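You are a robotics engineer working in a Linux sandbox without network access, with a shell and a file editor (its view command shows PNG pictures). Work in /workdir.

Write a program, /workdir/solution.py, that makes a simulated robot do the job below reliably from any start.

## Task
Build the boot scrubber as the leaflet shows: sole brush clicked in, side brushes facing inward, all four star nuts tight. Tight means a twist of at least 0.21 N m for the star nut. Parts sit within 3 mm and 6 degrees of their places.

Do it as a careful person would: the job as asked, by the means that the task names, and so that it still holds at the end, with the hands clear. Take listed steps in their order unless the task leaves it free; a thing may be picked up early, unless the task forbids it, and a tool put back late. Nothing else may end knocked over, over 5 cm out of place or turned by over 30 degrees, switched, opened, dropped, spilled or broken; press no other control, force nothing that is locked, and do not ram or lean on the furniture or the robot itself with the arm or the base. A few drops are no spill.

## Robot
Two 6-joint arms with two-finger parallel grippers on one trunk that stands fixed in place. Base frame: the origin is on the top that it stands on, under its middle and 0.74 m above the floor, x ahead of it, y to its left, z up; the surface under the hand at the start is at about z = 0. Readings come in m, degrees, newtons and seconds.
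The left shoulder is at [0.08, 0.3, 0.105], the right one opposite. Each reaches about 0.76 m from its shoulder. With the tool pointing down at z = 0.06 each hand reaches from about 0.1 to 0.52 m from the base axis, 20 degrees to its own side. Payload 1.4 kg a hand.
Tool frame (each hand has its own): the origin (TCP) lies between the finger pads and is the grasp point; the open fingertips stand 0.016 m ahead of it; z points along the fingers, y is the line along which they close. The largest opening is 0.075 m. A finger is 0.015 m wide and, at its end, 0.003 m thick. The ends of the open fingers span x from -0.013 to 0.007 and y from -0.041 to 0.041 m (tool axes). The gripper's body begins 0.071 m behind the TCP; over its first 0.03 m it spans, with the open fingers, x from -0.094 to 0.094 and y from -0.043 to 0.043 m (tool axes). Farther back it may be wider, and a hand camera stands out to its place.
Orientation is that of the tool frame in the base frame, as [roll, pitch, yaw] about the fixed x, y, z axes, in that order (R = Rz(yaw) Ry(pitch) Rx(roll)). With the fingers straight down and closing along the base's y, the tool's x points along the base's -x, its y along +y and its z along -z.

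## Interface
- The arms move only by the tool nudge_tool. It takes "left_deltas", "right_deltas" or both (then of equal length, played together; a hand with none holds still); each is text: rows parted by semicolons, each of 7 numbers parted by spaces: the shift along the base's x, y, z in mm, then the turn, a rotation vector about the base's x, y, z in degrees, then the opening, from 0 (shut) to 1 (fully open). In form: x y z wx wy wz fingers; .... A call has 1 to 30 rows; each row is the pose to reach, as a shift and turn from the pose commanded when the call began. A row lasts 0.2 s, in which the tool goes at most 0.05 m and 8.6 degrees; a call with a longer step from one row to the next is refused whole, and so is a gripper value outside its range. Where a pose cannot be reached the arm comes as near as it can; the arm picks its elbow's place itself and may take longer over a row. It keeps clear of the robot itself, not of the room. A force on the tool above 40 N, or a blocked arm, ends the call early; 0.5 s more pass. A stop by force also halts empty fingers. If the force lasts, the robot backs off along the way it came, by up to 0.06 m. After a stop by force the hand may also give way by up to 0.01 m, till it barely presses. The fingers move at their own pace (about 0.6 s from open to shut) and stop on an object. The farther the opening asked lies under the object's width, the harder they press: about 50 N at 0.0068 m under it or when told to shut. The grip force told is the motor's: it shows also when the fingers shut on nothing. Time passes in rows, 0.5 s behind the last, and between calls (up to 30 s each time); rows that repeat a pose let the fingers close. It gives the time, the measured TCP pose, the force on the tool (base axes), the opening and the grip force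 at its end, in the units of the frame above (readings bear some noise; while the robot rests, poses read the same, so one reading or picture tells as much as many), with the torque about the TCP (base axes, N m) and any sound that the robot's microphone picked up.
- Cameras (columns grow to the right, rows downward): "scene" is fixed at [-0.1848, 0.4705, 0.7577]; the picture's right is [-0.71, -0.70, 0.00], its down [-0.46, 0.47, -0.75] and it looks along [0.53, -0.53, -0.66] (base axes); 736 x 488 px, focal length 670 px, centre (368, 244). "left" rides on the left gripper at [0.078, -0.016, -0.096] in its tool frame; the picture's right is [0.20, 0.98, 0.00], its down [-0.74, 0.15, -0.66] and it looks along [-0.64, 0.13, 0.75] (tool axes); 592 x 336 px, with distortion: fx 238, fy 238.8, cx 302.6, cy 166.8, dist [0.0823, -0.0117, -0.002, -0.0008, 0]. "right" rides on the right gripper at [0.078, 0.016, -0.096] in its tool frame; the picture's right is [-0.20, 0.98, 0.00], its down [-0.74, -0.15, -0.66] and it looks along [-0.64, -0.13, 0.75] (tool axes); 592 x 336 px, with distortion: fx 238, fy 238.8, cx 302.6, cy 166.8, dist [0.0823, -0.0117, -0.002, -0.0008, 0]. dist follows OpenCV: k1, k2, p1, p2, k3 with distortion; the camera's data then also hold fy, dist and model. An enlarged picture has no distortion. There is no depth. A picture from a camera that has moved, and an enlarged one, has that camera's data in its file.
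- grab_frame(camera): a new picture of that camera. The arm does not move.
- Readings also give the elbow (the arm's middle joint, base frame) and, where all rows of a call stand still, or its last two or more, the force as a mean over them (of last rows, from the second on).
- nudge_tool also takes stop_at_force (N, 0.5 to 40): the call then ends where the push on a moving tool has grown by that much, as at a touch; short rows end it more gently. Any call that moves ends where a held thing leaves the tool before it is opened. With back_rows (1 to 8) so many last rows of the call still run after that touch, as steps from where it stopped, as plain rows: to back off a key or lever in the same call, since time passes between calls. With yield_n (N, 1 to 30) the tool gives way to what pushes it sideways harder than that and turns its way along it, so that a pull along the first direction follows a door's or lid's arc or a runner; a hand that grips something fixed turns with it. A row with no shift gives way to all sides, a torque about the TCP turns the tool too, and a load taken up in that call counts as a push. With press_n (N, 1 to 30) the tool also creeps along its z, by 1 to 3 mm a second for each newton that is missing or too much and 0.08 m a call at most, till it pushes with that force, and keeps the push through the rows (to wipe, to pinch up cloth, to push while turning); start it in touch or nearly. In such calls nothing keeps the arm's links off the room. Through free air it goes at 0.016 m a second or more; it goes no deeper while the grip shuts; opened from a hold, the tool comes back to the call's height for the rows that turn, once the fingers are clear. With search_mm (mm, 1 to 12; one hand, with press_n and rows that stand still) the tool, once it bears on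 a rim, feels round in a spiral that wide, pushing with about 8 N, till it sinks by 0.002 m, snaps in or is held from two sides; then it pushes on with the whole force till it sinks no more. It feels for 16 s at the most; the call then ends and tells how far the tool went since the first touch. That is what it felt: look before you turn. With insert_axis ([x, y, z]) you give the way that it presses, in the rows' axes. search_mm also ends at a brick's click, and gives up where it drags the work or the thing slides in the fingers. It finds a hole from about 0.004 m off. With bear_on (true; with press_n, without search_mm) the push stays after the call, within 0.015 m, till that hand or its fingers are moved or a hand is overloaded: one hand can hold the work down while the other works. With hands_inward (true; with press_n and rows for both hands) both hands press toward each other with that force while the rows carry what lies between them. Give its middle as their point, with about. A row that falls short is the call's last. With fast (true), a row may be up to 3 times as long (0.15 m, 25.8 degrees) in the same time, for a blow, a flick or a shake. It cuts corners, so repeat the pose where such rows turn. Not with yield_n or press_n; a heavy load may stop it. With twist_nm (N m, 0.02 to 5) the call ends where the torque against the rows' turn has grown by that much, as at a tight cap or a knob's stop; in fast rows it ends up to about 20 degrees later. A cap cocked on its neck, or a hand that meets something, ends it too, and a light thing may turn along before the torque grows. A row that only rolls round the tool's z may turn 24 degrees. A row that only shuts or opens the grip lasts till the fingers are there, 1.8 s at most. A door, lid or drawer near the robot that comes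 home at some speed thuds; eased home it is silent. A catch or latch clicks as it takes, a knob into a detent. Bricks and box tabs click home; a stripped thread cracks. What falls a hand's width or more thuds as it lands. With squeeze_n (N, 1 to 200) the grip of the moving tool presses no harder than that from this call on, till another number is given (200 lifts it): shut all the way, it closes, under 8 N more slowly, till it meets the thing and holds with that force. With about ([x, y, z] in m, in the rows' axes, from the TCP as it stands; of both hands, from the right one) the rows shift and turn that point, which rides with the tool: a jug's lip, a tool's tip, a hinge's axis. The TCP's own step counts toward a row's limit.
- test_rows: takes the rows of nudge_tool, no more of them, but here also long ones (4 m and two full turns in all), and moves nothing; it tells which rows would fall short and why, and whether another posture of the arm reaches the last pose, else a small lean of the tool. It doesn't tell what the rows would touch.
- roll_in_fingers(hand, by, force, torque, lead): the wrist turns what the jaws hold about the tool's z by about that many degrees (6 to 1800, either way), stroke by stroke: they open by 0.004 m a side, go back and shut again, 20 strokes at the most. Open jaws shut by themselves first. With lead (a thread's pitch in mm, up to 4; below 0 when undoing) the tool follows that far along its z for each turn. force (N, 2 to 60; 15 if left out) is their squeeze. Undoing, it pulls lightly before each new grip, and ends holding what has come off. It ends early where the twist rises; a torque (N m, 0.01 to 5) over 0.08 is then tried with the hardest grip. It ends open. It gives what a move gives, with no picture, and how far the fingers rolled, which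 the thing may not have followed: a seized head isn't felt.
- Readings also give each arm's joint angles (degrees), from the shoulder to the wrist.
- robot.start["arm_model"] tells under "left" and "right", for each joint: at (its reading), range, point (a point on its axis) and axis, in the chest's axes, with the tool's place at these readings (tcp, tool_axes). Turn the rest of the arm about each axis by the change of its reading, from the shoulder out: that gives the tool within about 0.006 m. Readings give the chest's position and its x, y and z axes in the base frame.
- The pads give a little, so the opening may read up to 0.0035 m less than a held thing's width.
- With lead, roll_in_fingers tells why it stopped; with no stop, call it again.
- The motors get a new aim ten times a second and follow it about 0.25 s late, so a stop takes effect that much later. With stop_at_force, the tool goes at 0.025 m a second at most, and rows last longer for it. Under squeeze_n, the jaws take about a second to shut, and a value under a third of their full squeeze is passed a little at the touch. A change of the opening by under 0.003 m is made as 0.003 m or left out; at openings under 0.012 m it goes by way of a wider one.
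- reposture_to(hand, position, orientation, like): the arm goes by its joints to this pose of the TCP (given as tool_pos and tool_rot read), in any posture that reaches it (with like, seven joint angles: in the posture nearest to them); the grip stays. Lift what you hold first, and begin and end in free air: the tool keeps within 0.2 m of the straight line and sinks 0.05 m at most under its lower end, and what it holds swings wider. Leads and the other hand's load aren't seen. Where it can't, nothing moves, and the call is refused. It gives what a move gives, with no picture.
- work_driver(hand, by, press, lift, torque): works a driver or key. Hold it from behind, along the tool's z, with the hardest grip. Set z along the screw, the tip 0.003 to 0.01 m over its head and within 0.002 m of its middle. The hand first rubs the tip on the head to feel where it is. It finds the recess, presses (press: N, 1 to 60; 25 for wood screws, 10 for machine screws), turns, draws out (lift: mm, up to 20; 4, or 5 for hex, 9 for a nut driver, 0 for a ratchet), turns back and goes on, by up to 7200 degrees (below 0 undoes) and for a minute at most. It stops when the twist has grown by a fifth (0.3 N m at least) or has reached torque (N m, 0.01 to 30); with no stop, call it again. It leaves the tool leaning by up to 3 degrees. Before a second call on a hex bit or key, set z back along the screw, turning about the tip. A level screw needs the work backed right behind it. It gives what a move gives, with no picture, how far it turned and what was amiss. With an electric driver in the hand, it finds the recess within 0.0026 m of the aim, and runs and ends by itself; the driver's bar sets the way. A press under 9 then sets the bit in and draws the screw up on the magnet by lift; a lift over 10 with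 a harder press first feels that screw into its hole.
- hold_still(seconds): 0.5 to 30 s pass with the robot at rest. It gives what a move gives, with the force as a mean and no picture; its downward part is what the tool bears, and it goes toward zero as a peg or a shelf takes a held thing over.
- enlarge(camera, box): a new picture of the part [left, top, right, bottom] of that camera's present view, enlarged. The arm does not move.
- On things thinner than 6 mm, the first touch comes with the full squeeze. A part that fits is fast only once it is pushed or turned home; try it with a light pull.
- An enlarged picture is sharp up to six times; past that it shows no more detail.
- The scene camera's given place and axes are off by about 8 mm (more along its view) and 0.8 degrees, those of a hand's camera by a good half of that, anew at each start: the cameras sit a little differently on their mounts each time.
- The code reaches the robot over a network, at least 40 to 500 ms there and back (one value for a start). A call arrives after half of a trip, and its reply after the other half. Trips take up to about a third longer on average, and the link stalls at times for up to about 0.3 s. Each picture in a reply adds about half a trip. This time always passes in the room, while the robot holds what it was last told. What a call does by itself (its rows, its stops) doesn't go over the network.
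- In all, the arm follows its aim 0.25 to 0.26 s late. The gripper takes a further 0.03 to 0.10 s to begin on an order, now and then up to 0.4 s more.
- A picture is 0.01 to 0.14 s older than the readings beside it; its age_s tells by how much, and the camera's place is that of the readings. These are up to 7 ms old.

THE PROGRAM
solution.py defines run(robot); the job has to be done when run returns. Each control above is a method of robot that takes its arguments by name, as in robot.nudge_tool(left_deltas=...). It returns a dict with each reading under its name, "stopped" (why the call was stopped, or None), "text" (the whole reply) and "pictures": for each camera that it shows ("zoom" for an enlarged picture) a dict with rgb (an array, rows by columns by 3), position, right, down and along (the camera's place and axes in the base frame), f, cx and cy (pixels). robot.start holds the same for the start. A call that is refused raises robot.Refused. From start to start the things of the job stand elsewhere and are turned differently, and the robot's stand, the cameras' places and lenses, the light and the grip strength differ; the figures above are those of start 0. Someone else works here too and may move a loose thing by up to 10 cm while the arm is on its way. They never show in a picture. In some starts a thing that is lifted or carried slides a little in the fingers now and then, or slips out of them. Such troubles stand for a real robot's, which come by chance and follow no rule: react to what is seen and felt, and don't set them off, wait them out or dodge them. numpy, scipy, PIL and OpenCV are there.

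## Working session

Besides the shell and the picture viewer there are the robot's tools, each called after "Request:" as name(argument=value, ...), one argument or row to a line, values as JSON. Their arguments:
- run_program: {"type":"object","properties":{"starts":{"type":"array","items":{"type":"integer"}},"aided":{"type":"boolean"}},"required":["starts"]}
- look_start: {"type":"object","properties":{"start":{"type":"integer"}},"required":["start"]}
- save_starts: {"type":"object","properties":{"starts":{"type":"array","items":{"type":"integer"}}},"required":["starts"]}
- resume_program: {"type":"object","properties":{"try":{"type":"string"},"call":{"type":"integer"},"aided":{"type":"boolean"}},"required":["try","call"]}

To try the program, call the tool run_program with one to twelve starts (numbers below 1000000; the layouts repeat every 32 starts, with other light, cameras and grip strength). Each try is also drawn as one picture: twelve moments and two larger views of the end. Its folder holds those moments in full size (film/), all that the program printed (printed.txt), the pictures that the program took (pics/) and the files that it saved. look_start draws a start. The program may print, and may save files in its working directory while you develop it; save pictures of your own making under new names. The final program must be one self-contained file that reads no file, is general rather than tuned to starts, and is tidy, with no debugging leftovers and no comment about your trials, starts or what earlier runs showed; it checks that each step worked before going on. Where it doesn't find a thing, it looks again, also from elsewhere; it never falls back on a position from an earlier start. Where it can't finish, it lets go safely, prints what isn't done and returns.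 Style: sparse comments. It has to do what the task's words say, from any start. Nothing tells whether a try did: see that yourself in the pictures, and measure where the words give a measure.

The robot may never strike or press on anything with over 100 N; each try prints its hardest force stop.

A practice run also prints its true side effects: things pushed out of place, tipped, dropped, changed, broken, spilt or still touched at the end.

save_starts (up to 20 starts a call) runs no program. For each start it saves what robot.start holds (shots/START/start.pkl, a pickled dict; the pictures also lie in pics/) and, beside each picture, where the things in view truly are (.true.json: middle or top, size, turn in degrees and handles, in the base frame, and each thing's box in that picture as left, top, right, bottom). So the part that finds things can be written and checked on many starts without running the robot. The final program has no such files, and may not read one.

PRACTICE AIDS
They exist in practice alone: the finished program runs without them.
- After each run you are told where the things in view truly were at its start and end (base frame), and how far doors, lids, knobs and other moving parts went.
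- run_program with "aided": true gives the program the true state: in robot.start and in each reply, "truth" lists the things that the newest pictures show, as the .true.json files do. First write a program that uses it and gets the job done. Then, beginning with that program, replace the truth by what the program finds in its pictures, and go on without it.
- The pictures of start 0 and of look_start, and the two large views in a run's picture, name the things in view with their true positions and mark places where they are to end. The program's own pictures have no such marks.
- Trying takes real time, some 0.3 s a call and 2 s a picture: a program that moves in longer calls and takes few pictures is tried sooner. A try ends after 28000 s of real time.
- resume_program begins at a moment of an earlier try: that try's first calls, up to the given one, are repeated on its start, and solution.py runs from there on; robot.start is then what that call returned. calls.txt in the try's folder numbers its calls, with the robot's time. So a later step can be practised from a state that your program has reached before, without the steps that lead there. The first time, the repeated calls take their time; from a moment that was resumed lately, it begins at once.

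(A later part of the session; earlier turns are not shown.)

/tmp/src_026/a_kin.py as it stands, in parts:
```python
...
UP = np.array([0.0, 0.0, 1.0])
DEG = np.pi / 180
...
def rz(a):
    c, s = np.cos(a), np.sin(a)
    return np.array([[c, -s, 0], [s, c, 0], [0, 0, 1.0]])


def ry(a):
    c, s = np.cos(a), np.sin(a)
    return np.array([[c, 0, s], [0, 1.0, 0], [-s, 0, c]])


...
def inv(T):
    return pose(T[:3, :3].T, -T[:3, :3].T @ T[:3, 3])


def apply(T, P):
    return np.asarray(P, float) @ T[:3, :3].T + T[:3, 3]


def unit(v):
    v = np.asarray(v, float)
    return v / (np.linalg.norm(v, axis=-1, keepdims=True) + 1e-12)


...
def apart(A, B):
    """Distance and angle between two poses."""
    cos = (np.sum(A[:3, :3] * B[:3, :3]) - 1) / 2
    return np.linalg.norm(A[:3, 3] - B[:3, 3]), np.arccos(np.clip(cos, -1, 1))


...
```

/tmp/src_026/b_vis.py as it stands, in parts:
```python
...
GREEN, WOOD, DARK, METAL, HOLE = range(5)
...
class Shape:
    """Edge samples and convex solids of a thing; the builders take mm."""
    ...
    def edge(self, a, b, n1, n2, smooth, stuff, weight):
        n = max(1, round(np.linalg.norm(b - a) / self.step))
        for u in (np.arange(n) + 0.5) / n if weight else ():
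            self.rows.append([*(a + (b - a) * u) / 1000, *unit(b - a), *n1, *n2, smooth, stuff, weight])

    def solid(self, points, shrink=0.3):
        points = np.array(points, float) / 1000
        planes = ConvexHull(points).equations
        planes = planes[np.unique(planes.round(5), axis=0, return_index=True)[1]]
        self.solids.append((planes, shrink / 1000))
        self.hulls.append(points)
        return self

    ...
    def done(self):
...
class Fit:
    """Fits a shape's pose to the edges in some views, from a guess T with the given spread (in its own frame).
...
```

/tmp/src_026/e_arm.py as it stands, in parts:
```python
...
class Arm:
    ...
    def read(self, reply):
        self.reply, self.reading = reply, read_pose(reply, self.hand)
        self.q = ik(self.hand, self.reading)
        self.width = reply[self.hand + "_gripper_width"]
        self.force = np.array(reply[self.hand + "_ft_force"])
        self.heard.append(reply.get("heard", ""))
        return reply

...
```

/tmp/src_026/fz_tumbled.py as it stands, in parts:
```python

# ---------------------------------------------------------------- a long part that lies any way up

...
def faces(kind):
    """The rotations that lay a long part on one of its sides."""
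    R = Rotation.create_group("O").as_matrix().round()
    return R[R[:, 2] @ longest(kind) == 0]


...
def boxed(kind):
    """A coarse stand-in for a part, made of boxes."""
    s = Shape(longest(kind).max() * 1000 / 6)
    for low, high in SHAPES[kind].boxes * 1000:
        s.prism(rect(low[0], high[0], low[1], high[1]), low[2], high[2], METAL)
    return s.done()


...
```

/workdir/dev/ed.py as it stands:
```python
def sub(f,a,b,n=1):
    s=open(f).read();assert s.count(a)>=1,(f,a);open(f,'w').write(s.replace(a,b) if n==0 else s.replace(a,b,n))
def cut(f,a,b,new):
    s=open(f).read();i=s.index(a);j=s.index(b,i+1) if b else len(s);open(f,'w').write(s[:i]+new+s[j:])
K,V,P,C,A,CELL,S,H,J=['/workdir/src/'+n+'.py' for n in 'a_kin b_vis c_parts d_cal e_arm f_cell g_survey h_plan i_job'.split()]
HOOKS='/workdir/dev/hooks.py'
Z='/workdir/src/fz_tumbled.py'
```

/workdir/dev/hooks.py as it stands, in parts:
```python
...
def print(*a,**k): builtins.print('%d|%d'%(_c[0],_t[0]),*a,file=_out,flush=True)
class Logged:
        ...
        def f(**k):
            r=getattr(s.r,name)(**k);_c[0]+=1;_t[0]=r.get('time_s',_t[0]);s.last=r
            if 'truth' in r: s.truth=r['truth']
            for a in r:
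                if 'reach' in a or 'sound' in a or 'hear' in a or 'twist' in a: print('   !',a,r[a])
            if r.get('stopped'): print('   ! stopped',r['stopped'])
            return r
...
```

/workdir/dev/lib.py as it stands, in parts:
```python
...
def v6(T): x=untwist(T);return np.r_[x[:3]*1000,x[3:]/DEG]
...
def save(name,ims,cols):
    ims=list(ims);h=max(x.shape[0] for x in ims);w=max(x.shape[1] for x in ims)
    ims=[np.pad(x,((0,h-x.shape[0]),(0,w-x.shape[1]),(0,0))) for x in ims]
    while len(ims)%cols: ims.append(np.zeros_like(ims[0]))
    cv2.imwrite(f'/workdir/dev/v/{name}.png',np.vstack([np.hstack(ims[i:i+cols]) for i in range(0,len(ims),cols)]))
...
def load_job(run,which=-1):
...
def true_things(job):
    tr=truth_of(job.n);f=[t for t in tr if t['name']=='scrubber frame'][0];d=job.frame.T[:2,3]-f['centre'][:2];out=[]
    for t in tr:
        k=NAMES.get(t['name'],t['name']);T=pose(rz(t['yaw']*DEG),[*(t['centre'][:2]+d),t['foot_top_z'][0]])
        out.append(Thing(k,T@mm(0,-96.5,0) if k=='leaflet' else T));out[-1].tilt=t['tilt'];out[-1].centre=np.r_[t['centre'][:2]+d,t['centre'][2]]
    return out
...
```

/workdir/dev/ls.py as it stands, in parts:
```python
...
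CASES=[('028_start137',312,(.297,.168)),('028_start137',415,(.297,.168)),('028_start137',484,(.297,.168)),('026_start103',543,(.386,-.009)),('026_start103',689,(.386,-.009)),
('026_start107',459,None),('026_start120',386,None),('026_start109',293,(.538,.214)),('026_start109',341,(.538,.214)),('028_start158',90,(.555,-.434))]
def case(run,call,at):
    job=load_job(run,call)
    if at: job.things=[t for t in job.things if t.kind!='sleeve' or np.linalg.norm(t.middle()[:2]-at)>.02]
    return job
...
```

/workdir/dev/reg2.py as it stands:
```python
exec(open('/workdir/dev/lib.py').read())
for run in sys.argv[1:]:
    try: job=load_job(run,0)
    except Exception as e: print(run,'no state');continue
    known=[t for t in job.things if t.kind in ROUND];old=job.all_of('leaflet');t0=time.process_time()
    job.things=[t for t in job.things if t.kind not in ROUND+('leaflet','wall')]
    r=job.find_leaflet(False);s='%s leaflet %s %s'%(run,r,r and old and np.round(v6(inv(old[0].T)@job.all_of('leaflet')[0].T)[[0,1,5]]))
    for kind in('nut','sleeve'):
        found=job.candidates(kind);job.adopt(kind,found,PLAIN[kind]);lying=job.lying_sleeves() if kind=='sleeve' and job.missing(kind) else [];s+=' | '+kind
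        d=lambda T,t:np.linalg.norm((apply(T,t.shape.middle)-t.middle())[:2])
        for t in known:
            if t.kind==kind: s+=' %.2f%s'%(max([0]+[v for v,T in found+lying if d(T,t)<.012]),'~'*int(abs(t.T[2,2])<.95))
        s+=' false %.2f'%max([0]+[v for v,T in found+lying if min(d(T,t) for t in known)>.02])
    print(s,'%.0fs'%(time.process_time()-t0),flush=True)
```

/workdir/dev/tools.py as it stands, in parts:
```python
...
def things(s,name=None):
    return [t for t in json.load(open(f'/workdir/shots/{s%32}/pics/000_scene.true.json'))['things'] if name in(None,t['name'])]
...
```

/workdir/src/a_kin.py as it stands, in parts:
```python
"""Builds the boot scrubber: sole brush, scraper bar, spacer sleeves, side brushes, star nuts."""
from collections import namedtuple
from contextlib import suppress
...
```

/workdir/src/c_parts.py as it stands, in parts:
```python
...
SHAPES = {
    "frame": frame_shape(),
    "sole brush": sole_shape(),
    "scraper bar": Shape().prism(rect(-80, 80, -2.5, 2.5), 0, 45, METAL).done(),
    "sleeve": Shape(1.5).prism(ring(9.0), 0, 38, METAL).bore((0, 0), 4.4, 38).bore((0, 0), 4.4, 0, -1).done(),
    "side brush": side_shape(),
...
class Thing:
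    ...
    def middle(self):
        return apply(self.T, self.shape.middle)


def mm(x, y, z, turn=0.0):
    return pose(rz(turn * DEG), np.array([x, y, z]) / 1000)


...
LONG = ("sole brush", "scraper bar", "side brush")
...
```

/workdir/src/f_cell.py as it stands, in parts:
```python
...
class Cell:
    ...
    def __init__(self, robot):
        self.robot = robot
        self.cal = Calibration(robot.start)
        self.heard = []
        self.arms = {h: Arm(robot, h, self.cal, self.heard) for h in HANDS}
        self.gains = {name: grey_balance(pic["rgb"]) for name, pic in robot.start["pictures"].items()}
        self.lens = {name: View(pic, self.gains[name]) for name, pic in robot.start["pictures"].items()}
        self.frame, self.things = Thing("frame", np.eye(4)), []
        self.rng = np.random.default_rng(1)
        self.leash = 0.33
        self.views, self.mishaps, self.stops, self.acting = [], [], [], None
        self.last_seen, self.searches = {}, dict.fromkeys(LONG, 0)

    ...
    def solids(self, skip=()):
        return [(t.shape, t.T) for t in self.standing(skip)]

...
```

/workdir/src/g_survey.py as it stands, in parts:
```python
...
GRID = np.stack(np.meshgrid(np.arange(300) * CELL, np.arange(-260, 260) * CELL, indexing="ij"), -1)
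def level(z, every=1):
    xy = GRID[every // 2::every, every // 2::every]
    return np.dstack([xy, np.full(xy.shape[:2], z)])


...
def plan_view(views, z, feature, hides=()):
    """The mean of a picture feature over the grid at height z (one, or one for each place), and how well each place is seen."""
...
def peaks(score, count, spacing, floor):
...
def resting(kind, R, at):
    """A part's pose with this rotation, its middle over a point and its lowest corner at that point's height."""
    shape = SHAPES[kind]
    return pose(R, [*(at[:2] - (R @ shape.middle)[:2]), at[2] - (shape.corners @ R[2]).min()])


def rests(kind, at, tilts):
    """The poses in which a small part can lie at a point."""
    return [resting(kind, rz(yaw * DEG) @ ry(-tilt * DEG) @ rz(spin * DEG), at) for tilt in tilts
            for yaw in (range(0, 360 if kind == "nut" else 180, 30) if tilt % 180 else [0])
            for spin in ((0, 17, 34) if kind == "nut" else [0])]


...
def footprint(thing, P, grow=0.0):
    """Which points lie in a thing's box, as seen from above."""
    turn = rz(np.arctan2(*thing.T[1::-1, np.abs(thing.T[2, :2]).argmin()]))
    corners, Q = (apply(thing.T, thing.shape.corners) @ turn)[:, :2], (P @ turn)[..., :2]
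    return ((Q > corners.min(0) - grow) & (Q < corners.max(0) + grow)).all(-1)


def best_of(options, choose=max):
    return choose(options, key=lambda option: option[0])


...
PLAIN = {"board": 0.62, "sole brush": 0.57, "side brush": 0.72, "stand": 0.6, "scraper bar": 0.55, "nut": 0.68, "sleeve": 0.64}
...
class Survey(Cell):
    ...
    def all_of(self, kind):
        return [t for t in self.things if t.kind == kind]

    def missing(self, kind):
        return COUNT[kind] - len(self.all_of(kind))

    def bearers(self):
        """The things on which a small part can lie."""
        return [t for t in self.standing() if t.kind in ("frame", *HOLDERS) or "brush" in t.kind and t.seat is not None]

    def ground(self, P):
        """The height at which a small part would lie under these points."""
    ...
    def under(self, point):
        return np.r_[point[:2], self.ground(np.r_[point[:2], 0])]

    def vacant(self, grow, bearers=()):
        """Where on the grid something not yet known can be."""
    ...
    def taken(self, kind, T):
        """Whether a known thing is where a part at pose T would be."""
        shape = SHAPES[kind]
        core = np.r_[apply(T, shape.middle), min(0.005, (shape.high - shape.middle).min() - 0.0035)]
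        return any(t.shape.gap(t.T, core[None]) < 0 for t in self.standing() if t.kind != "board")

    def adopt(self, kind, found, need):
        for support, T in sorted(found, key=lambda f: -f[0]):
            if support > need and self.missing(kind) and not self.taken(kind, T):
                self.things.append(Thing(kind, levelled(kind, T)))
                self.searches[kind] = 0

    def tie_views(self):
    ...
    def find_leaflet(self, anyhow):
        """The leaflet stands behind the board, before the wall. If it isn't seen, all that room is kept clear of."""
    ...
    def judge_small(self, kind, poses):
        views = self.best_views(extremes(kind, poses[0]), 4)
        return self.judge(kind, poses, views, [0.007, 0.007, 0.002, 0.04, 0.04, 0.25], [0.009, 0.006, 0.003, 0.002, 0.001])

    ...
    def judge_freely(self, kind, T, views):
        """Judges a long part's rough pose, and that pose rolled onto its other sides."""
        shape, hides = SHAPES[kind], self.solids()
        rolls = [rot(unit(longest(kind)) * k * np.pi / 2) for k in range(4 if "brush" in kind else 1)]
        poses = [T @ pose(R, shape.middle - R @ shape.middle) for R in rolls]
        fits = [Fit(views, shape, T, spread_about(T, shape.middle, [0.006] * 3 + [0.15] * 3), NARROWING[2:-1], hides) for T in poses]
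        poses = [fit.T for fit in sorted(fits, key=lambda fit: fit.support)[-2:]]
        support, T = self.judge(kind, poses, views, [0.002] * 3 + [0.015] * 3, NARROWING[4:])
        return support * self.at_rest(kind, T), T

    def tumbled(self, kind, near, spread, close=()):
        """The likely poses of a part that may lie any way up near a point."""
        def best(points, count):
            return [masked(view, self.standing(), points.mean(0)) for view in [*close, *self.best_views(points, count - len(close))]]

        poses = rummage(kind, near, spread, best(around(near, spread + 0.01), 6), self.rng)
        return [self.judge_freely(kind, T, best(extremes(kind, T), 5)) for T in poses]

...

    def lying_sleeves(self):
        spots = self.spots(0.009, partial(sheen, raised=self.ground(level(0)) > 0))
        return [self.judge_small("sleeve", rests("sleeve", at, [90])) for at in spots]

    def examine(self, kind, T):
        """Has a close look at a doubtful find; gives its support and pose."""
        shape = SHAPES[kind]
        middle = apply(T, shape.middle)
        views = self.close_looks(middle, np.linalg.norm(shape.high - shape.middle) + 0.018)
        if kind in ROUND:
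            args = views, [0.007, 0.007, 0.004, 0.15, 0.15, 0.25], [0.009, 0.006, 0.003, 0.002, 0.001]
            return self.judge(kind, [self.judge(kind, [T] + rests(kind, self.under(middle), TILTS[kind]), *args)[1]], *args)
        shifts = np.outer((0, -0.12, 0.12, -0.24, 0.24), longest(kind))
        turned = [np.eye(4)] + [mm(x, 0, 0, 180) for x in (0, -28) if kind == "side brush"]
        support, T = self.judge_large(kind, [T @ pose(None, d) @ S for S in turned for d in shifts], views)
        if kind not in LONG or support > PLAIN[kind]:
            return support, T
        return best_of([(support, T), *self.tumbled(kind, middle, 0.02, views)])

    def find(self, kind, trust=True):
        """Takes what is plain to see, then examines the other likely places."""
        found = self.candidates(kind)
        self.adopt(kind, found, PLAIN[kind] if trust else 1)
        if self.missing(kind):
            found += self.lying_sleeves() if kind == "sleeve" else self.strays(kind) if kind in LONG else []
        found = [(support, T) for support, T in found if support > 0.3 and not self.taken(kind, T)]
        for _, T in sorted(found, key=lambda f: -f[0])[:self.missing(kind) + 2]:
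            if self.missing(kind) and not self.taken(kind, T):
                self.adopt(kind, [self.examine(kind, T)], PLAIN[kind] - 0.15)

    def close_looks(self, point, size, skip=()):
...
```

View /workdir/dev/v/out.png

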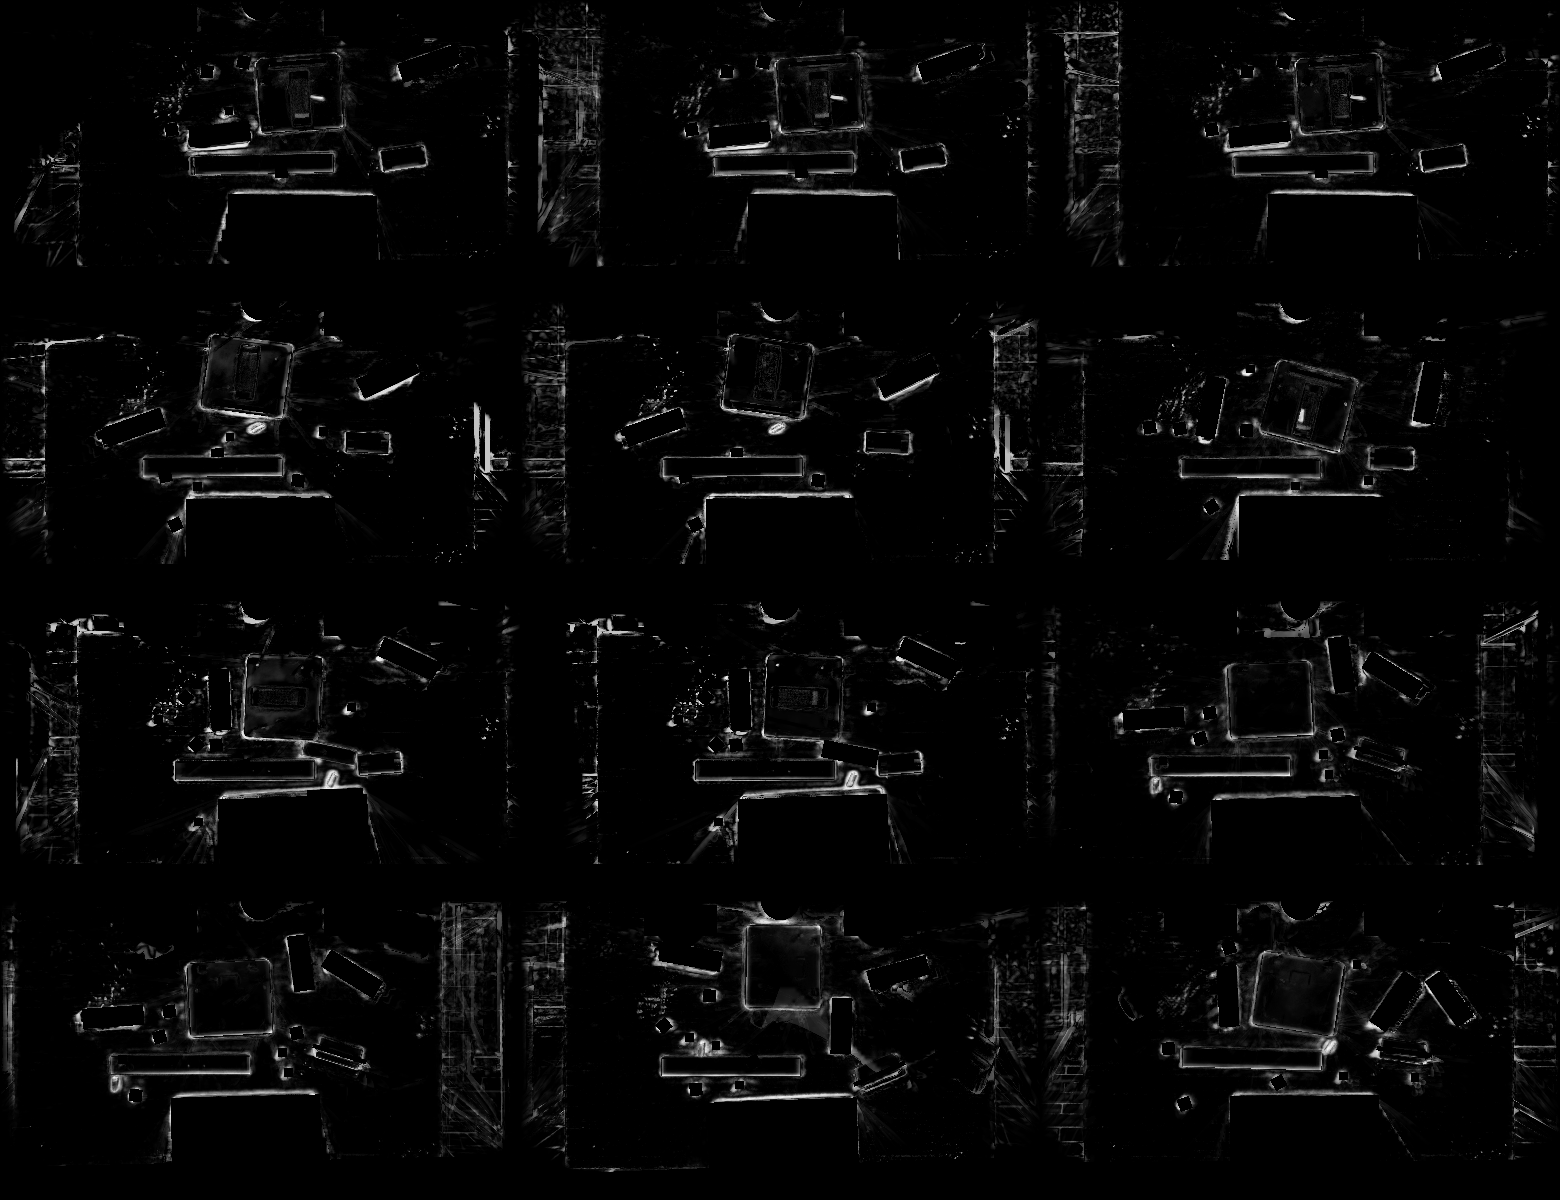

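```bash
cd /workdir && cat > dev/ls3.py <<'EOF'
exec(open('/workdir/dev/ls.py').read())
del CASES[5]
ims=[]
for run,call,at in CASES+[('025_start94',0,None),('023_start51',0,None),('022_start31',0,None)]:
    job=case(run,call,at)
    if call==0:
        ly=[t for t in job.all_of('sleeve') if abs(t.T[2,2])<.5];at=ly[0].middle()[:2];job.things.remove(ly[0])
    t=time.process_time();g=job.ground(level(0))
    plan,weight=plan_view(job.views,.009+g,partial(sheen,raised=g>0),job.solids())
    plan*=weight/(weight+.3)*np.where(g>0,job.vacant(.004,job.bearers()),job.vacant(.008))*(np.linalg.norm(GRID,axis=2)>.075)
    for l in job.all_of('leaflet'): plan*=~footprint(l,level(0),.015)
    plan=cv2.morphologyEx(cv2.GaussianBlur(plan,(0,0),.8),cv2.MORPH_OPEN,np.ones((4,4)))
    score=cv2.GaussianBlur(plan,(0,0),2)-2*cv2.GaussianBlur(plan,(0,0),12)
    s=''
    for ij in peaks(score,6,.03,.05):
        p=job.under(GRID[ij])
        poses=rests('sleeve',p,[90])+[resting('sleeve',rz(a*DEG)@ry(np.pi/2),p) for a in range(15,180,30)]
        v,S=job.judge_small('sleeve',poses)
        s+=' [%.2f %.2f]%s'%(score[ij],v,'*'*int(np.linalg.norm(p[:2]-at)<.02) if at is not None else '(%.0f)'%(S[2,3]*1000))
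    print(run[-3:],call,s,'%.0fs'%(time.process_time()-t),flush=True);ims.append(cv2.cvtColor(np.uint8(score.clip(0,.5)*510),8))
save('out',ims,3)
EOF
python3 dev/ls3.py
```

```text
137 312  [0.24 0.49] [0.23 0.35] [0.23 0.46] [0.23 0.47] [0.22 0.47]* [0.18 0.39] 7s
137 415  [0.22 0.45] [0.22 0.40] [0.22 0.39]* [0.21 0.50] [0.18 0.41] [0.18 0.55] 6s
137 484  [0.25 0.53] [0.24 0.42]* [0.21 0.39] [0.19 0.41] [0.18 0.45] [0.17 0.44] 6s
103 543  [0.31 0.35] [0.31 0.38] [0.31 0.59]* [0.29 0.51] [0.27 0.31] [0.25 0.60] 4s
103 689  [0.37 0.75]* [0.35 0.41] [0.31 0.38] [0.29 0.36] [0.20 0.46] [0.19 0.39] 4s
120 386  [0.32 0.53](72) [0.28 0.35](8) [0.24 0.45](7) [0.23 0.38](9) [0.22 0.36](10) [0.20 0.36](11) 7s
109 293  [0.40 0.23] [0.32 0.47]* [0.29 0.48]* [0.26 0.26] [0.25 0.30] [0.25 0.37] 6s
109 341  [0.33 0.25] [0.30 0.57]* [0.27 0.23] [0.25 0.32] [0.23 0.44] [0.22 0.28] 5s
158 90  [0.29 0.45] [0.27 0.41] [0.24 0.49] [0.24 0.21] [0.23 0.52]* [0.22 0.38] 8s
t94 0  [0.29 0.56] [0.21 0.57]* [0.18 0.37] [0.16 0.36]* [0.12 0.42] [0.12 0.28] 9s
t51 0  [0.26 0.46] [0.24 0.57]* [0.21 0.38] [0.19 0.42] [0.19 0.38] [0.14 0.42] 8s
t31 0  [0.39 0.43] [0.35 0.68]* [0.31 0.43] [0.17 0.43] [0.15 0.38] [0.15 0.43] 9s
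```

```bash
cd /workdir && python3 - <<'EOF'
exec(open('/workdir/dev/ed.py').read())
sub(Z,'''    for low, high in SHAPES[kind].boxes * 1000:
''','''    for low, high in SHAPES[kind].boxes * ([800, 800, 1000] if kind == "sleeve" else 1000):
''')
EOF
cat > dev/ls4.py <<'EOF'
exec(open('/workdir/dev/ls.py').read())
del CASES[5]
for run,call,at in (CASES+[('025_start94',0,None),('023_start51',0,None),('022_start31',0,None)])[int(sys.argv[1])::2]:
    job=case(run,call,at)
    if call==0:
        ly=[t for t in job.all_of('sleeve') if abs(t.T[2,2])<.5];at=ly[0].middle()[:2];job.things.remove(ly[0])
    t=time.process_time();g=job.ground(level(0))
    plan,weight=plan_view(job.views,.009+g,partial(sheen,raised=g>0),job.solids())
    plan*=weight/(weight+.3)*np.where(g>0,job.vacant(.004,job.bearers()),job.vacant(.008))*(np.linalg.norm(GRID,axis=2)>.075)
    for l in job.all_of('leaflet'): plan*=~footprint(l,level(0),.015)
    plan=cv2.morphologyEx(cv2.GaussianBlur(plan,(0,0),.8),cv2.MORPH_OPEN,np.ones((4,4)))
    score=cv2.GaussianBlur(plan,(0,0),2)-2*cv2.GaussianBlur(plan,(0,0),12)
    s=''
    for ij in peaks(score,6,.03,.05):
        p=job.under(GRID[ij])
        v,S=best_of(job.tumbled('sleeve',p+UP*.009,.008))
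        s+=' [%.2f %.2f]%s'%(score[ij],v,'*'*int(np.linalg.norm(p[:2]-at)<.02) if at is not None else '(%.0f)'%(S[2,3]*1000))+('(%.0f,%.0f)'%tuple(p[:2]*1000))*int(v>.45)
    print(run[-3:],call,s,'%.0fs'%(time.process_time()-t),flush=True)
EOF
python3 dev/ls4.py 0 > /tmp/a0 & python3 dev/ls4.py 1 > /tmp/a1; wait; cat /tmp/a0 /tmp/a1
```

```text
137 312  [0.24 0.39] [0.23 0.29] [0.23 0.16] [0.23 0.07] [0.22 0.71]*(297,180) [0.18 0.32] 19s
137 484  [0.25 0.35] [0.24 0.59]*(297,180) [0.21 0.47](447,-219) [0.19 0.45](441,-60) [0.18 0.29] [0.17 -0.00] 25s
103 689  [0.37 0.64]*(384,-6) [0.35 0.18] [0.31 0.38] [0.29 0.32] [0.20 0.47](108,645) [0.19 0.42] 13s
109 293  [0.40 0.31] [0.32 0.74]*(552,207) [0.29 0.74]*(525,222) [0.26 0.28] [0.25 0.42] [0.25 0.16] 14s
158 90  [0.29 0.23] [0.27 0.41] [0.24 0.18] [0.24 -0.00] [0.23 0.72]*(549,-438) [0.22 0.21] 26s
t51 0  [0.26 0.41] [0.24 0.73]*(447,-219) [0.21 0.43] [0.19 0.27] [0.19 0.47](462,228) [0.14 0.45](231,252) 24s
137 415  [0.22 0.38] [0.22 0.36] [0.22 0.58]*(297,180) [0.21 0.32] [0.18 0.34] [0.18 0.55](360,-717) 27s
103 543  [0.31 0.38] [0.31 0.33] [0.31 0.65]*(381,0) [0.29 0.17] [0.27 0.36] [0.25 0.13] 11s
120 386  [0.32 0.68](70)(354,6) [0.28 0.30](2) [0.24 0.38](42) [0.23 0.37](10) [0.22 0.00](18) [0.20 0.27](40) 23s
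109 341  [0.33 0.54](84,-621) [0.30 0.63]*(528,216) [0.27 0.52](96,-537) [0.25 0.46](372,-327) [0.23 0.32] [0.22 0.00] 15s
t94 0  [0.29 0.36] [0.21 0.76]*(540,-435) [0.18 0.28] [0.16 0.76]*(570,-432) [0.12 0.18] [0.12 0.14] 24s
t31 0  [0.39 0.45](465,228) [0.35 0.61]*(441,93) [0.31 0.36] [0.17 0.31] [0.15 0.41] [0.15 0.33] 25s
```

```bash
cd /workdir && python3 - <<'EOF'
exec(open('/workdir/dev/ed.py').read())
cut(S,'    def lying_sleeves','    def examine','''    def lying_sleeves(self):
        ground = self.ground(level(0))
        plan, weight = plan_view(self.views, 0.009 + ground, partial(sheen, raised=ground > 0), self.solids())
        plan *= weight / (weight + 0.3) * np.where(ground > 0, self.vacant(0.004, self.bearers()), self.vacant(0.01))
        plan = cv2.morphologyEx(cv2.GaussianBlur(plan, (0, 0), 0.8), cv2.MORPH_OPEN, np.ones((4, 4)))
        spots = peaks(cv2.GaussianBlur(plan, (0, 0), 2) - 2 * cv2.GaussianBlur(plan, (0, 0), 12), 9, 0.03, 0.05)
        return [best_of(self.tumbled("sleeve", np.r_[GRID[at], ground[at] + 0.009], 0.008)) for at in spots]

''')
sub(S,'''        for _, T in sorted(found, key=lambda f: -f[0])[:self.missing(kind) + 2]:
            if self.missing(kind) and not self.taken(kind, T):
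                self.adopt(kind, [self.examine(kind, T)], PLAIN[kind] - 0.15)
''','''        found.sort(key=lambda f: sum(0.08 for T in self.examined[kind] if apart(T, f[1])[0] < 0.04) - f[0])
        for _, T in found[:self.missing(kind) + 2]:
            if self.missing(kind) and not self.taken(kind, T):
                self.examined[kind].append(T)
                self.adopt(kind, [self.examine(kind, T)], PLAIN[kind] - 0.15)
''')
sub(S,'''                self.searches[kind] = 0
''','''                self.searches[kind], self.examined[kind] = 0, []
''')
sub(CELL,'''self.last_seen, self.searches = {}, dict.fromkeys(LONG, 0)''','''self.last_seen, self.searches, self.examined = {}, defaultdict(int), defaultdict(list)''')
sub(K,'from collections import namedtuple','from collections import defaultdict, namedtuple')
sub(Z,'a long part that lies any way up','a part that lies any way up')
sub(Z,'The rotations that lay a long part on one of its sides.','The rotations that lay a part on one of its long sides.')
sub(S,"Judges a long part's rough pose","Judges a part's rough pose")
EOF
cat > dev/ls3.py <<'EOF'
exec(open('/workdir/dev/ls.py').read())
del CASES[5]
for run,call,at in (CASES+[('025_start94',0,None),('023_start51',0,None),('022_start31',0,None)])[int(sys.argv[1])::2]:
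    job=case(run,call,at)
    if call==0:
        ly=[t for t in job.all_of('sleeve') if abs(t.T[2,2])<.5];at=ly[0].middle()[:2];job.things.remove(ly[0])
    t=time.process_time();f=job.lying_sleeves()
    print(run,call,at,' '.join('%.2f%s'%(v,'*'*int(np.linalg.norm(apply(T,SHAPES['sleeve'].middle)[:2]-at)<.015) if at is not None else '(%.0f)'%(T[2,3]*1000)) for v,T in f),'%.0fs'%(time.process_time()-t),flush=True)
EOF
python3 dev/ls3.py 0 > /tmp/a0 & python3 dev/ls3.py 1 > /tmp/a1; wait; cat /tmp/a0 /tmp/a1
python3 dev/reg2.py 028_start130 028_start138 028_start148 > /tmp/a0 & python3 dev/reg2.py 028_start150 028_start153 028_start154 > /tmp/a1; wait; cat /tmp/a0 /tmp/a1
```

```text
028_start137 312 (0.297, 0.168) 0.39 0.71* 0.23 0.07 0.42 0.00 0.27 0.36 0.42 25s
028_start137 484 (0.297, 0.168) 0.56* 0.09 0.49 0.36 -0.00 0.38 0.53 0.42 0.25 36s
026_start103 689 (0.386, -0.009) 0.64* 0.50 0.38 0.32 0.24 0.47 0.40 0.24 0.51 22s
026_start109 293 (0.538, 0.214) 0.31 0.75* 0.47 0.28 0.56* 0.44 0.00 0.11 0.52 20s
028_start158 90 (0.555, -0.434) 0.41 0.28 -0.00 0.31 0.72* 0.25 0.00 0.00 0.18 38s
023_start51 0 [ 0.45 -0.24] 0.35 0.73* 0.26 0.41 0.52 0.24 0.22 0.34 0.28 39s
028_start137 415 (0.297, 0.168) 0.56* 0.48 0.43 0.45 0.56 0.00 0.54 0.41 0.42 35s
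026_start103 543 (0.386, -0.009) 0.65* 0.42 0.39 0.11 0.36 0.73* 0.36 0.27 0.71 19s
026_start120 386 None 0.68(70) 0.42(41) 0.00(24) 0.38(42) 0.26(43) -0.00(75) 0.01(35) 0.38(56) 0.21(20) 32s
026_start109 341 (0.538, 0.214) 0.54 0.63* 0.52 0.51 0.50 0.23 0.65 0.63* 0.30 23s
025_start94 0 [ 0.55 -0.44] 0.46 0.76* 0.00 0.00 0.27 0.30 0.19 0.30 0.00 38s
022_start31 0 [0.44 0.09] 0.62* 0.48 0.26 0.31 0.35 0.42 -0.00 0.26 0.48 35s
028_start130 leaflet True [-5. -5.  0.] | nut 0.76 0.74 0.70 0.66 false 0.35 | sleeve 0.82 0.77 0.74 0.74 false 0.38 9s
028_start138 leaflet True [ 1.  2. -0.] | nut 0.72 0.70 0.70 0.67 false 0.29 | sleeve 0.79 0.75 0.74 0.73 false 0.45 9s
028_start148 leaflet True [ 1.  1. -0.] | nut 0.72 0.71 0.68 0.68 false 0.20 | sleeve 0.80 0.74 0.74 0.70 false 0.61 8s
028_start150 leaflet True [ 6. -2. -1.] | nut 0.77 0.76 0.75 0.74 false 0.27 | sleeve 0.79 0.77 0.71 0.68 false 0.48 8s
028_start153 leaflet True [-109.    0.   -1.] | nut 0.76 0.75 0.73 0.72 false 0.24 | sleeve 0.79 0.77 0.72 0.70 false 0.54 8s
028_start154 leaflet True [-4. -4.  0.] | nut 0.81 0.77 0.74 0.72 false 0.31 | sleeve 0.80 0.76 0.75 0.70 false 0.50 9s
```

```bash
cd /workdir && sed -n '/^23[6-9]|/,/^266|/p' runs/028_start133/out.txt | cut -c1-200 | head -50; echo; sed -n '/^8[6-9]|/,/^99|/p' runs/028_start146/out.txt | cut -c1-200 | head -20; echo; sed -n '/^8[0-9]|/,/^87|/p' runs/028_start150/out.txt | cut -c1-200 | head -20
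```

```text
238|511   grip left at [72.97 87.75 77.73] err [1.57 0.55 2.63] dq [ 0.29  0.19 -0.83  0.97  0.28 -0.16] F [ 0.9 -1.   0.6] M [0.06, -0.01, -0.01] w 41.6
240|511  thing sleeve sup 0.81 129 x [ 0.15 -2.    0.04 -0.11  0.17  0.14]
241|512   grip left at [72.97 87.75 77.63] err [1.58 0.55 2.53] dq [ 0.29  0.2  -0.81  0.95  0.28 -0.16] F [ 0.5 -0.3  0.3] M [0.06, 0.0, 0.02] w 41.6
242|516   settle left at [67.47 77.38 64.03] err [0.59 0.53 0.39] dq [ 0.2   0.   -0.15  0.34 -0.04  0.19] F [0.2 0.2 0.1] M [-0.02, -0.02, 0.01] w 41.6
243|516  thing sleeve sup 0.81 129 x [ 0.23  0.11 -0.13  0.03  0.12  0.14]
244|519    ! left hand out of reach, approached as far as the arm can row 11 (row 11: the arm would meet the robot's body; short by 0.005 m and 0.0 degrees)
244|519 TROUBLE left hand out of reach, approached as far as the arm can
245|520   grip left at [55.36 58.14 36.45] err [ 0.   0.1 -0.1] dq [ 0.   -0.02  0.03 -0.01 -0.    0.  ] F [-0.1 -0.8  0.3] M [-0.02, 0.02, 0.0] w 41.6
246|521   grip left at [55.38 58.95 34.58] err [ 0.02  0.9  -1.97] dq [ 0.08 -0.04  0.48 -0.4  -0.07  0.  ] F [ 0.5 -1.   0.6] M [0.02, -0.01, -0.08] w 55.6
246|521   get_clear left 1
247|524   glide left at [68.98 80.7  63.45] err [ 1.04  0.53 -3.96] dq [ 0.12 -0.18  1.   -0.99  0.24 -0.08] F [ 0.4 -0.7  1. ] M [0.01, 0.04, 0.0] w 55.6
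248|524  frame scene sup 0.71 621 x [-1.09  0.04 -0.18 -0.01 -0.01 -0.07] sd [0.9  0.73 0.93] 
248|524 STEP fetch cpu 78
248|524 PLAN sleeve [52.91 51.76 18.42] tilt 0 seat 3 left cost 6.4 lean 50 skew 0 open 42 cpu 6.6
250|534   grip left at [76.54 92.67 62.73] err [ 1.21  0.77 -3.95] dq [ 0.    0.32  0.53 -0.51  0.58 -0.33] F [-0.6  0.3  0.6] M [0.02, -0.02, 0.02] w 41.6
252|534  thing sleeve sup 0.83 129 x [0.75 0.14 0.28 0.04 0.07 0.06]
253|535   grip left at [76.54 92.77 62.63] err [ 1.21  0.87 -4.05] dq [ 0.02  0.3   0.55 -0.5   0.57 -0.31] F [ 0.  -0.5  0.4] M [0.05, -0.03, 0.03] w 41.6
255|543   settle left at [70.58 82.41 56.7 ] err [ 0.08  0.41 -0.61] dq [ 0.28  0.32 -0.05  0.16 -0.3   0.12] F [-0.6  1.1 -0.4] M [0.0, 0.01, 0.02] w 41.6
256|543  thing sleeve sup 0.82 129 x [-0.17 -0.02  0.02  0.07  0.23  0.09]
257|546    ! left hand out of reach, approached as far as the arm can row 11 (row 11: the arm would meet the robot's body; short by 0.004 m and 0.0 degrees)
257|546 TROUBLE left hand out of reach, approached as far as the arm can
258|547   grip left at [56.32 58.   30.27] err [ 0.03  0.79 -1.92] dq [ 0.   -0.21  0.63 -0.62  0.1  -0.17] F [-0.2  0.1  0.6] M [-0.01, 0.01, -0.04] w 41.6
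259|548   grip left at [56.42 58.   30.28] err [ 0.13  0.79 -1.91] dq [ 0.04 -0.2   0.62 -0.61  0.08 -0.14] F [ 0.2 -0.2  1.3] M [0.03, 0.02, -0.02] w 55.6
259|548   get_clear left 1
260|550   glide left at [71.   84.49 54.25] err [-0.18  0.92 -4.1 ] dq [ 0.08 -0.35  1.15 -1.03 -0.01 -0.23] F [ 0.2  0.2 -0.5] M [-0.04, -0.02, -0.01] w 55.6
261|550  frame scene sup 0.74 604 x [-0.04 -0.01 -0.12 -0.   -0.   -0.  ] sd [0.83 0.68 0.86] 
261|550 STEP fetch cpu 85
261|550 PLAN sleeve [53.59 51.86 18.71] tilt 0 seat 3 right cost 7.5 lean 40 skew 3 open 28 cpu 3.4
266|573   grip right at [91.95 27.53 85.14] err [ 3.44 -0.32  5.4 ] dq [-0.39 -0.52 -0.76  0.92 -0.52  0.22] F [0.3 0.7 0.7] M [-0.02, 0.01, -0.05] w 29.7


80|171 cover cpu 0.8
80|171 ADOPT sole brush 0.57 0.68(437,362,@0) 0.32(420,388,@0) 0.07(129,-4,@0)
80|171 ADOPT side brush 0.72 0.86(153,2,@0) 0.79(490,460,@0) 0.47(126,28,@0) 0.42(462,482,@0)
80|171 ADOPT stand 0.6 0.67(681,329,@0) 0.40(688,352,@0) 0.34(668,306,@0)
80|171 ADOPT scraper bar 0.55 0.75(679,327,@0)
80|171 ADOPT sleeve 0.64 0.79(201,-128,@0) 0.77(159,93,@0) 0.72(371,-267,@0) 0.69(589,89,@0) 0.42(317,-293,@0) 0.38(100,-101,@0)
80|171 ADOPT nut 0.68 0.77(83,-94,@0) 0.76(187,-200,@0) 0.75(320,-56,@0) 0.74(324,-299,@1) 0.35(306,-56,@0) 0.34(312,-295,@0)
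80|171 STEP fetch cpu 53
80|171 PLAN sole brush [432.85 360.49  23.  ] tilt 0 seat 0 left cost 0.8 lean 10 skew 0 open 75 cpu 0.1
82|208   grip left at [398.71 409.34  77.25] err [-3.44  1.96  4.  ] dq [ 0.19 -0.83  0.23  0.39  0.58 -0.53] F [-0.3  0.1  0.7] M [0.0, 0.01, 0.07] w 75.1
83|208  thing side brush sup 0.52 143 x [-0.55  0.05 -0.17 -0.01  0.05 -0.22]
83|208  thing sole brush sup 0.00 110 x [ 5.4   0.51 -0.01 -0.    0.   -0.29]
83|208 TROUBLE the sole brush isn't where it was
84|210   grip left at [398.71 409.24  77.25] err [-3.44  1.86  4.  ] dq [ 0.17 -0.84  0.24  0.38  0.58 -0.54] F [-0.7 -0.4  0.3] M [-0.02, 0.04, 0.02] w 75.1
85|211   grip left at [398.81 409.24  77.15] err [-3.34  1.86  3.9 ] dq [ 0.17 -0.81  0.23  0.37  0.58 -0.55] F [-0.5 -0.2  0.6] M [0.0, 0.01, 0.05] w 75.1
86|211  frame scene sup 0.82 935 x [ 0.08 -0.05  0.02  0.01 -0.    0.02] sd [0.53 0.37 0.37] 
86|211 STEP survey_again (array([0.43, 0.36, 0.02]),)
102|241 cover cpu 0.6
112|269 cover cpu 0.8
112|269 ADOPT sole brush 1 0.67(357,409,@0) 0.31(342,433,@0) 0.26(371,388,@0)
```

```bash
cd /workdir && cat > dev/lf.py <<'EOF'
exec(open('/workdir/dev/lib.py').read())
for r in sorted(glob.glob('/workdir/runs/02[3-8]_*'))[int(sys.argv[1])::2]:
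    run=os.path.basename(r)
    try: job=load_job(run,0)
    except Exception: continue
    tr=[t for t in true_things(job) if t.kind=='leaflet'];old=job.all_of('leaflet')
    if not tr or not old: print(run,'none',len(tr),len(old));continue
    job.things=[t for t in job.things if t.kind not in ('leaflet','wall')];job.find_leaflet(False);new=job.all_of('leaflet')
    print(run,'first',np.round(v6(inv(tr[0].T)@old[0].T)[[0,1,5]]),'later',new and np.round(v6(inv(tr[0].T)@new[0].T)[[0,1,5]]),flush=True)
EOF
python3 dev/lf.py 0 > /tmp/a0 & python3 dev/lf.py 1 > /tmp/a1; wait; cat /tmp/a0 /tmp/a1
```

```text
023_start1 first [-4.  8. -0.] later [-5.  6.  0.]
023_start39 first [-8.  3.  0.] later [2. 4. 0.]
023_start44 none 0 1
023_start54 first [ 9.  4. -1.] later [-9.  5. -0.]
025_start71 first [-1.  4.  0.] later [-6.  7.  0.]
025_start75 first [-1.  5.  1.] later [-17.   6.   0.]
025_start91 first [-3.  4. -0.] later [-6.  6.  1.]
025_start94 first [-0.  3. -1.] later [-0.  3. -1.]
026_start107 first [0. 2. 0.] later [-1.  2.  1.]
026_start112 first [-9. 18. -4.] later [52.  5. -1.]
026_start124 first [0. 6. 0.] later [-1.  4.  0.]
028_start130 first [ 7.  9. -0.] later [ 2.  4. -0.]
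028_start137 first [2. 4. 0.] later [-0.  4.  0.]
028_start145 first [-6.  7.  1.] later [-4.  5.  1.]
028_start148 first [-0.  2.  0.] later [ 1.  3. -0.]
028_start150 first [-10.   4.   0.] later [-4.  2. -1.]
028_start154 first [8. 7. 1.] later [4. 3. 1.]
023_start32 first [ 1. 14.  0.] later [ 2.  4. -0.]
023_start40 first [ 3.  2. -0.] later [-2.  2. -0.]
023_start51 first [10.  5. -1.] later [ 3.  6. -1.]
023_start55 first [ 4.  7. -1.] later [ 3.  2. -1.]
025_start64 first [ 0.  7. -0.] later [ 2.  5. -0.]
025_start72 first [7. 8. 1.] later [3. 4. 0.]
025_start79 first [11.  5.  0.] later [2. 5. 0.]
025_start87 first [ 1. 10. -1.] later [ 3.  4. -1.]
025_start93 first [ 3.  9. -2.] later [ 5. 14.  0.]
026_start103 first [-3.  8.  1.] later [9. 4. 1.]
026_start109 first [-1. 16. -1.] later [-6. 22. -0.]
026_start120 first [-9.  4. -0.] later [-5.  4. -0.]
028_start133 first [1. 4. 0.] later [-2.  4.  1.]
028_start138 first [-1.  1.  0.] later [0. 4. 0.]
028_start146 first [-1.  3. -0.] later [-1.  5.  0.]
028_start149 first [-0.  4.  0.] later [1. 3. 0.]
028_start153 first [108.  -0.   1.] later [-0.  3.  1.]
028_start158 first [ 0.  4. -1.] later [-1.  5. -0.]
```

```bash
cd /workdir && cat > dev/lf.py <<'EOF'
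exec(open('/workdir/dev/lib.py').read())
def sides():
    s=Shape(6).solid([[x, y, z] for x in (-220, 220) for y, z in ((0, 0), (193, 0), (134, 265))], 5)
    face = np.array([[-210, 0, 0], [210, 0, 0], [210, 134, 265], [-210, 134, 265]])
    for k,(a, b) in enumerate(zip(face, np.roll(face, -1, 0))):
        s.edge(a, b, unit([0, -265, 134]), np.zeros(3), 0, METAL, k%2)
    return s.done()
SIDES=sides()
for r in sorted(glob.glob('/workdir/runs/02[3-8]_*'))[int(sys.argv[1])::2]:
    run=os.path.basename(r)
    try: job=load_job(run,0)
    except Exception: continue
    tr=[t for t in true_things(job) if t.kind=='leaflet'];old=job.all_of('leaflet')
    if not tr or not old: continue
    job.things=[t for t in job.things if t.kind not in ('leaflet','wall')];T=old[0].T;t0=time.process_time()
    xs=np.arange(-150,151,6)
    fits=[Fit(job.views,SIDES,T@mm(x,0,0),[.004,.004,.002,.01,.005,.01],[.006,.003],job.solids()) for x in xs]
    sup=np.array([f.support for f in fits]);k=sup.argmax();far=np.abs(xs-xs[k])>25
    print(run,'first',np.round(v6(inv(tr[0].T)@T)[[0,1,5]]),'scan',np.round(v6(inv(tr[0].T)@fits[k].T)[[0,1,5]]),'%.2f vs %.2f'%(sup[k],sup[far].max()),'%.0fs'%(time.process_time()-t0),flush=True)
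EOF
python3 dev/lf.py 0 > /tmp/a0 & python3 dev/lf.py 1 > /tmp/a1; wait; cat /tmp/a0 /tmp/a1
```

```text
Still running in the background as job /tmp/bash_jobs.1000/29813e40e332 (pid 11622).
```

```bash
cat /tmp/bash_jobs.1000/29813e40e332/stdout /tmp/bash_jobs.1000/29813e40e332/stderr
```

```text
023_start1 first [-4.  8. -0.] scan [-3.  8. -0.] 0.58 vs 0.41 28s
023_start39 first [-8.  3.  0.] scan [-2. -0.  0.] 0.83 vs 0.36 32s
023_start54 first [ 9.  4. -1.] scan [-3. -4. -2.] 0.69 vs 0.46 25s
025_start71 first [-1.  4.  0.] scan [ 3. -1.  0.] 0.76 vs 0.38 31s
025_start75 first [-1.  5.  1.] scan [-2. -2.  1.] 0.90 vs 0.33 32s
025_start91 first [-3.  4. -0.] scan [ 3. -2.  0.] 0.83 vs 0.50 30s
025_start94 first [-0.  3. -1.] scan [-1. -1. -1.] 0.85 vs 0.38 41s
026_start107 first [0. 2. 0.] scan [-0. -1.  1.] 0.86 vs 0.40 33s
026_start112 first [-9. 18. -4.] scan [-8. 18. -4.] 0.58 vs 0.32 31s
026_start124 first [0. 6. 0.] scan [ 1. -1. -0.] 0.80 vs 0.42 32s
028_start130 first [ 7.  9. -0.] scan [ 2.  1. -0.] 0.72 vs 0.40 27s
028_start137 first [2. 4. 0.] scan [1. 2. 0.] 0.78 vs 0.41 23s
028_start145 first [-6.  7.  1.] scan [-3. -0.  0.] 0.70 vs 0.46 32s
028_start148 first [-0.  2.  0.] scan [ 1. -1.  0.] 0.84 vs 0.36 33s
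028_start150 first [-10.   4.   0.] scan [-0. -0.  0.] 0.83 vs 0.39 24s
028_start154 first [8. 7. 1.] scan [1. 0. 1.] 0.68 vs 0.41 35s
023_start32 first [ 1. 14.  0.] scan [-3. 13.  1.] 0.56 vs 0.41 31s
023_start40 first [ 3.  2. -0.] scan [-3. -2. -1.] 0.79 vs 0.48 34s
023_start51 first [10.  5. -1.] scan [ 1. -1. -0.] 0.80 vs 0.37 35s
023_start55 first [ 4.  7. -1.] scan [ 3.  0. -1.] 0.75 vs 0.39 34s
025_start64 first [ 0.  7. -0.] scan [ 3.  1. -0.] 0.84 vs 0.43 31s
025_start72 first [7. 8. 1.] scan [-4.  8.  1.] 0.56 vs 0.36 25s
025_start79 first [11.  5.  0.] scan [-1. -2.  0.] 0.70 vs 0.35 32s
025_start87 first [ 1. 10. -1.] scan [ 2. -0. -1.] 0.72 vs 0.34 37s
025_start93 first [ 3.  9. -2.] scan [ 1.  0. -1.] 0.69 vs 0.40 31s
026_start103 first [-3.  8.  1.] scan [ 1. -1.  0.] 0.78 vs 0.42 35s
026_start109 first [-1. 16. -1.] scan [-1. 15. -1.] 0.58 vs 0.46 30s
026_start120 first [-9.  4. -0.] scan [ 3.  1. -0.] 0.81 vs 0.41 25s
028_start133 first [1. 4. 0.] scan [ 1. -2.  0.] 0.84 vs 0.42 29s
028_start138 first [-1.  1.  0.] scan [-1. -1.  1.] 0.76 vs 0.43 33s
028_start146 first [-1.  3. -0.] scan [-1. -1. -0.] 0.71 vs 0.36 31s
028_start149 first [-0.  4.  0.] scan [-1.  0.  0.] 0.69 vs 0.39 37s
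028_start153 first [108.  -0.   1.] scan [-3. -0. -0.] 0.63 vs 0.36 29s
028_start158 first [ 0.  4. -1.] scan [-1. -0. -0.] 0.78 vs 0.40 32s
```

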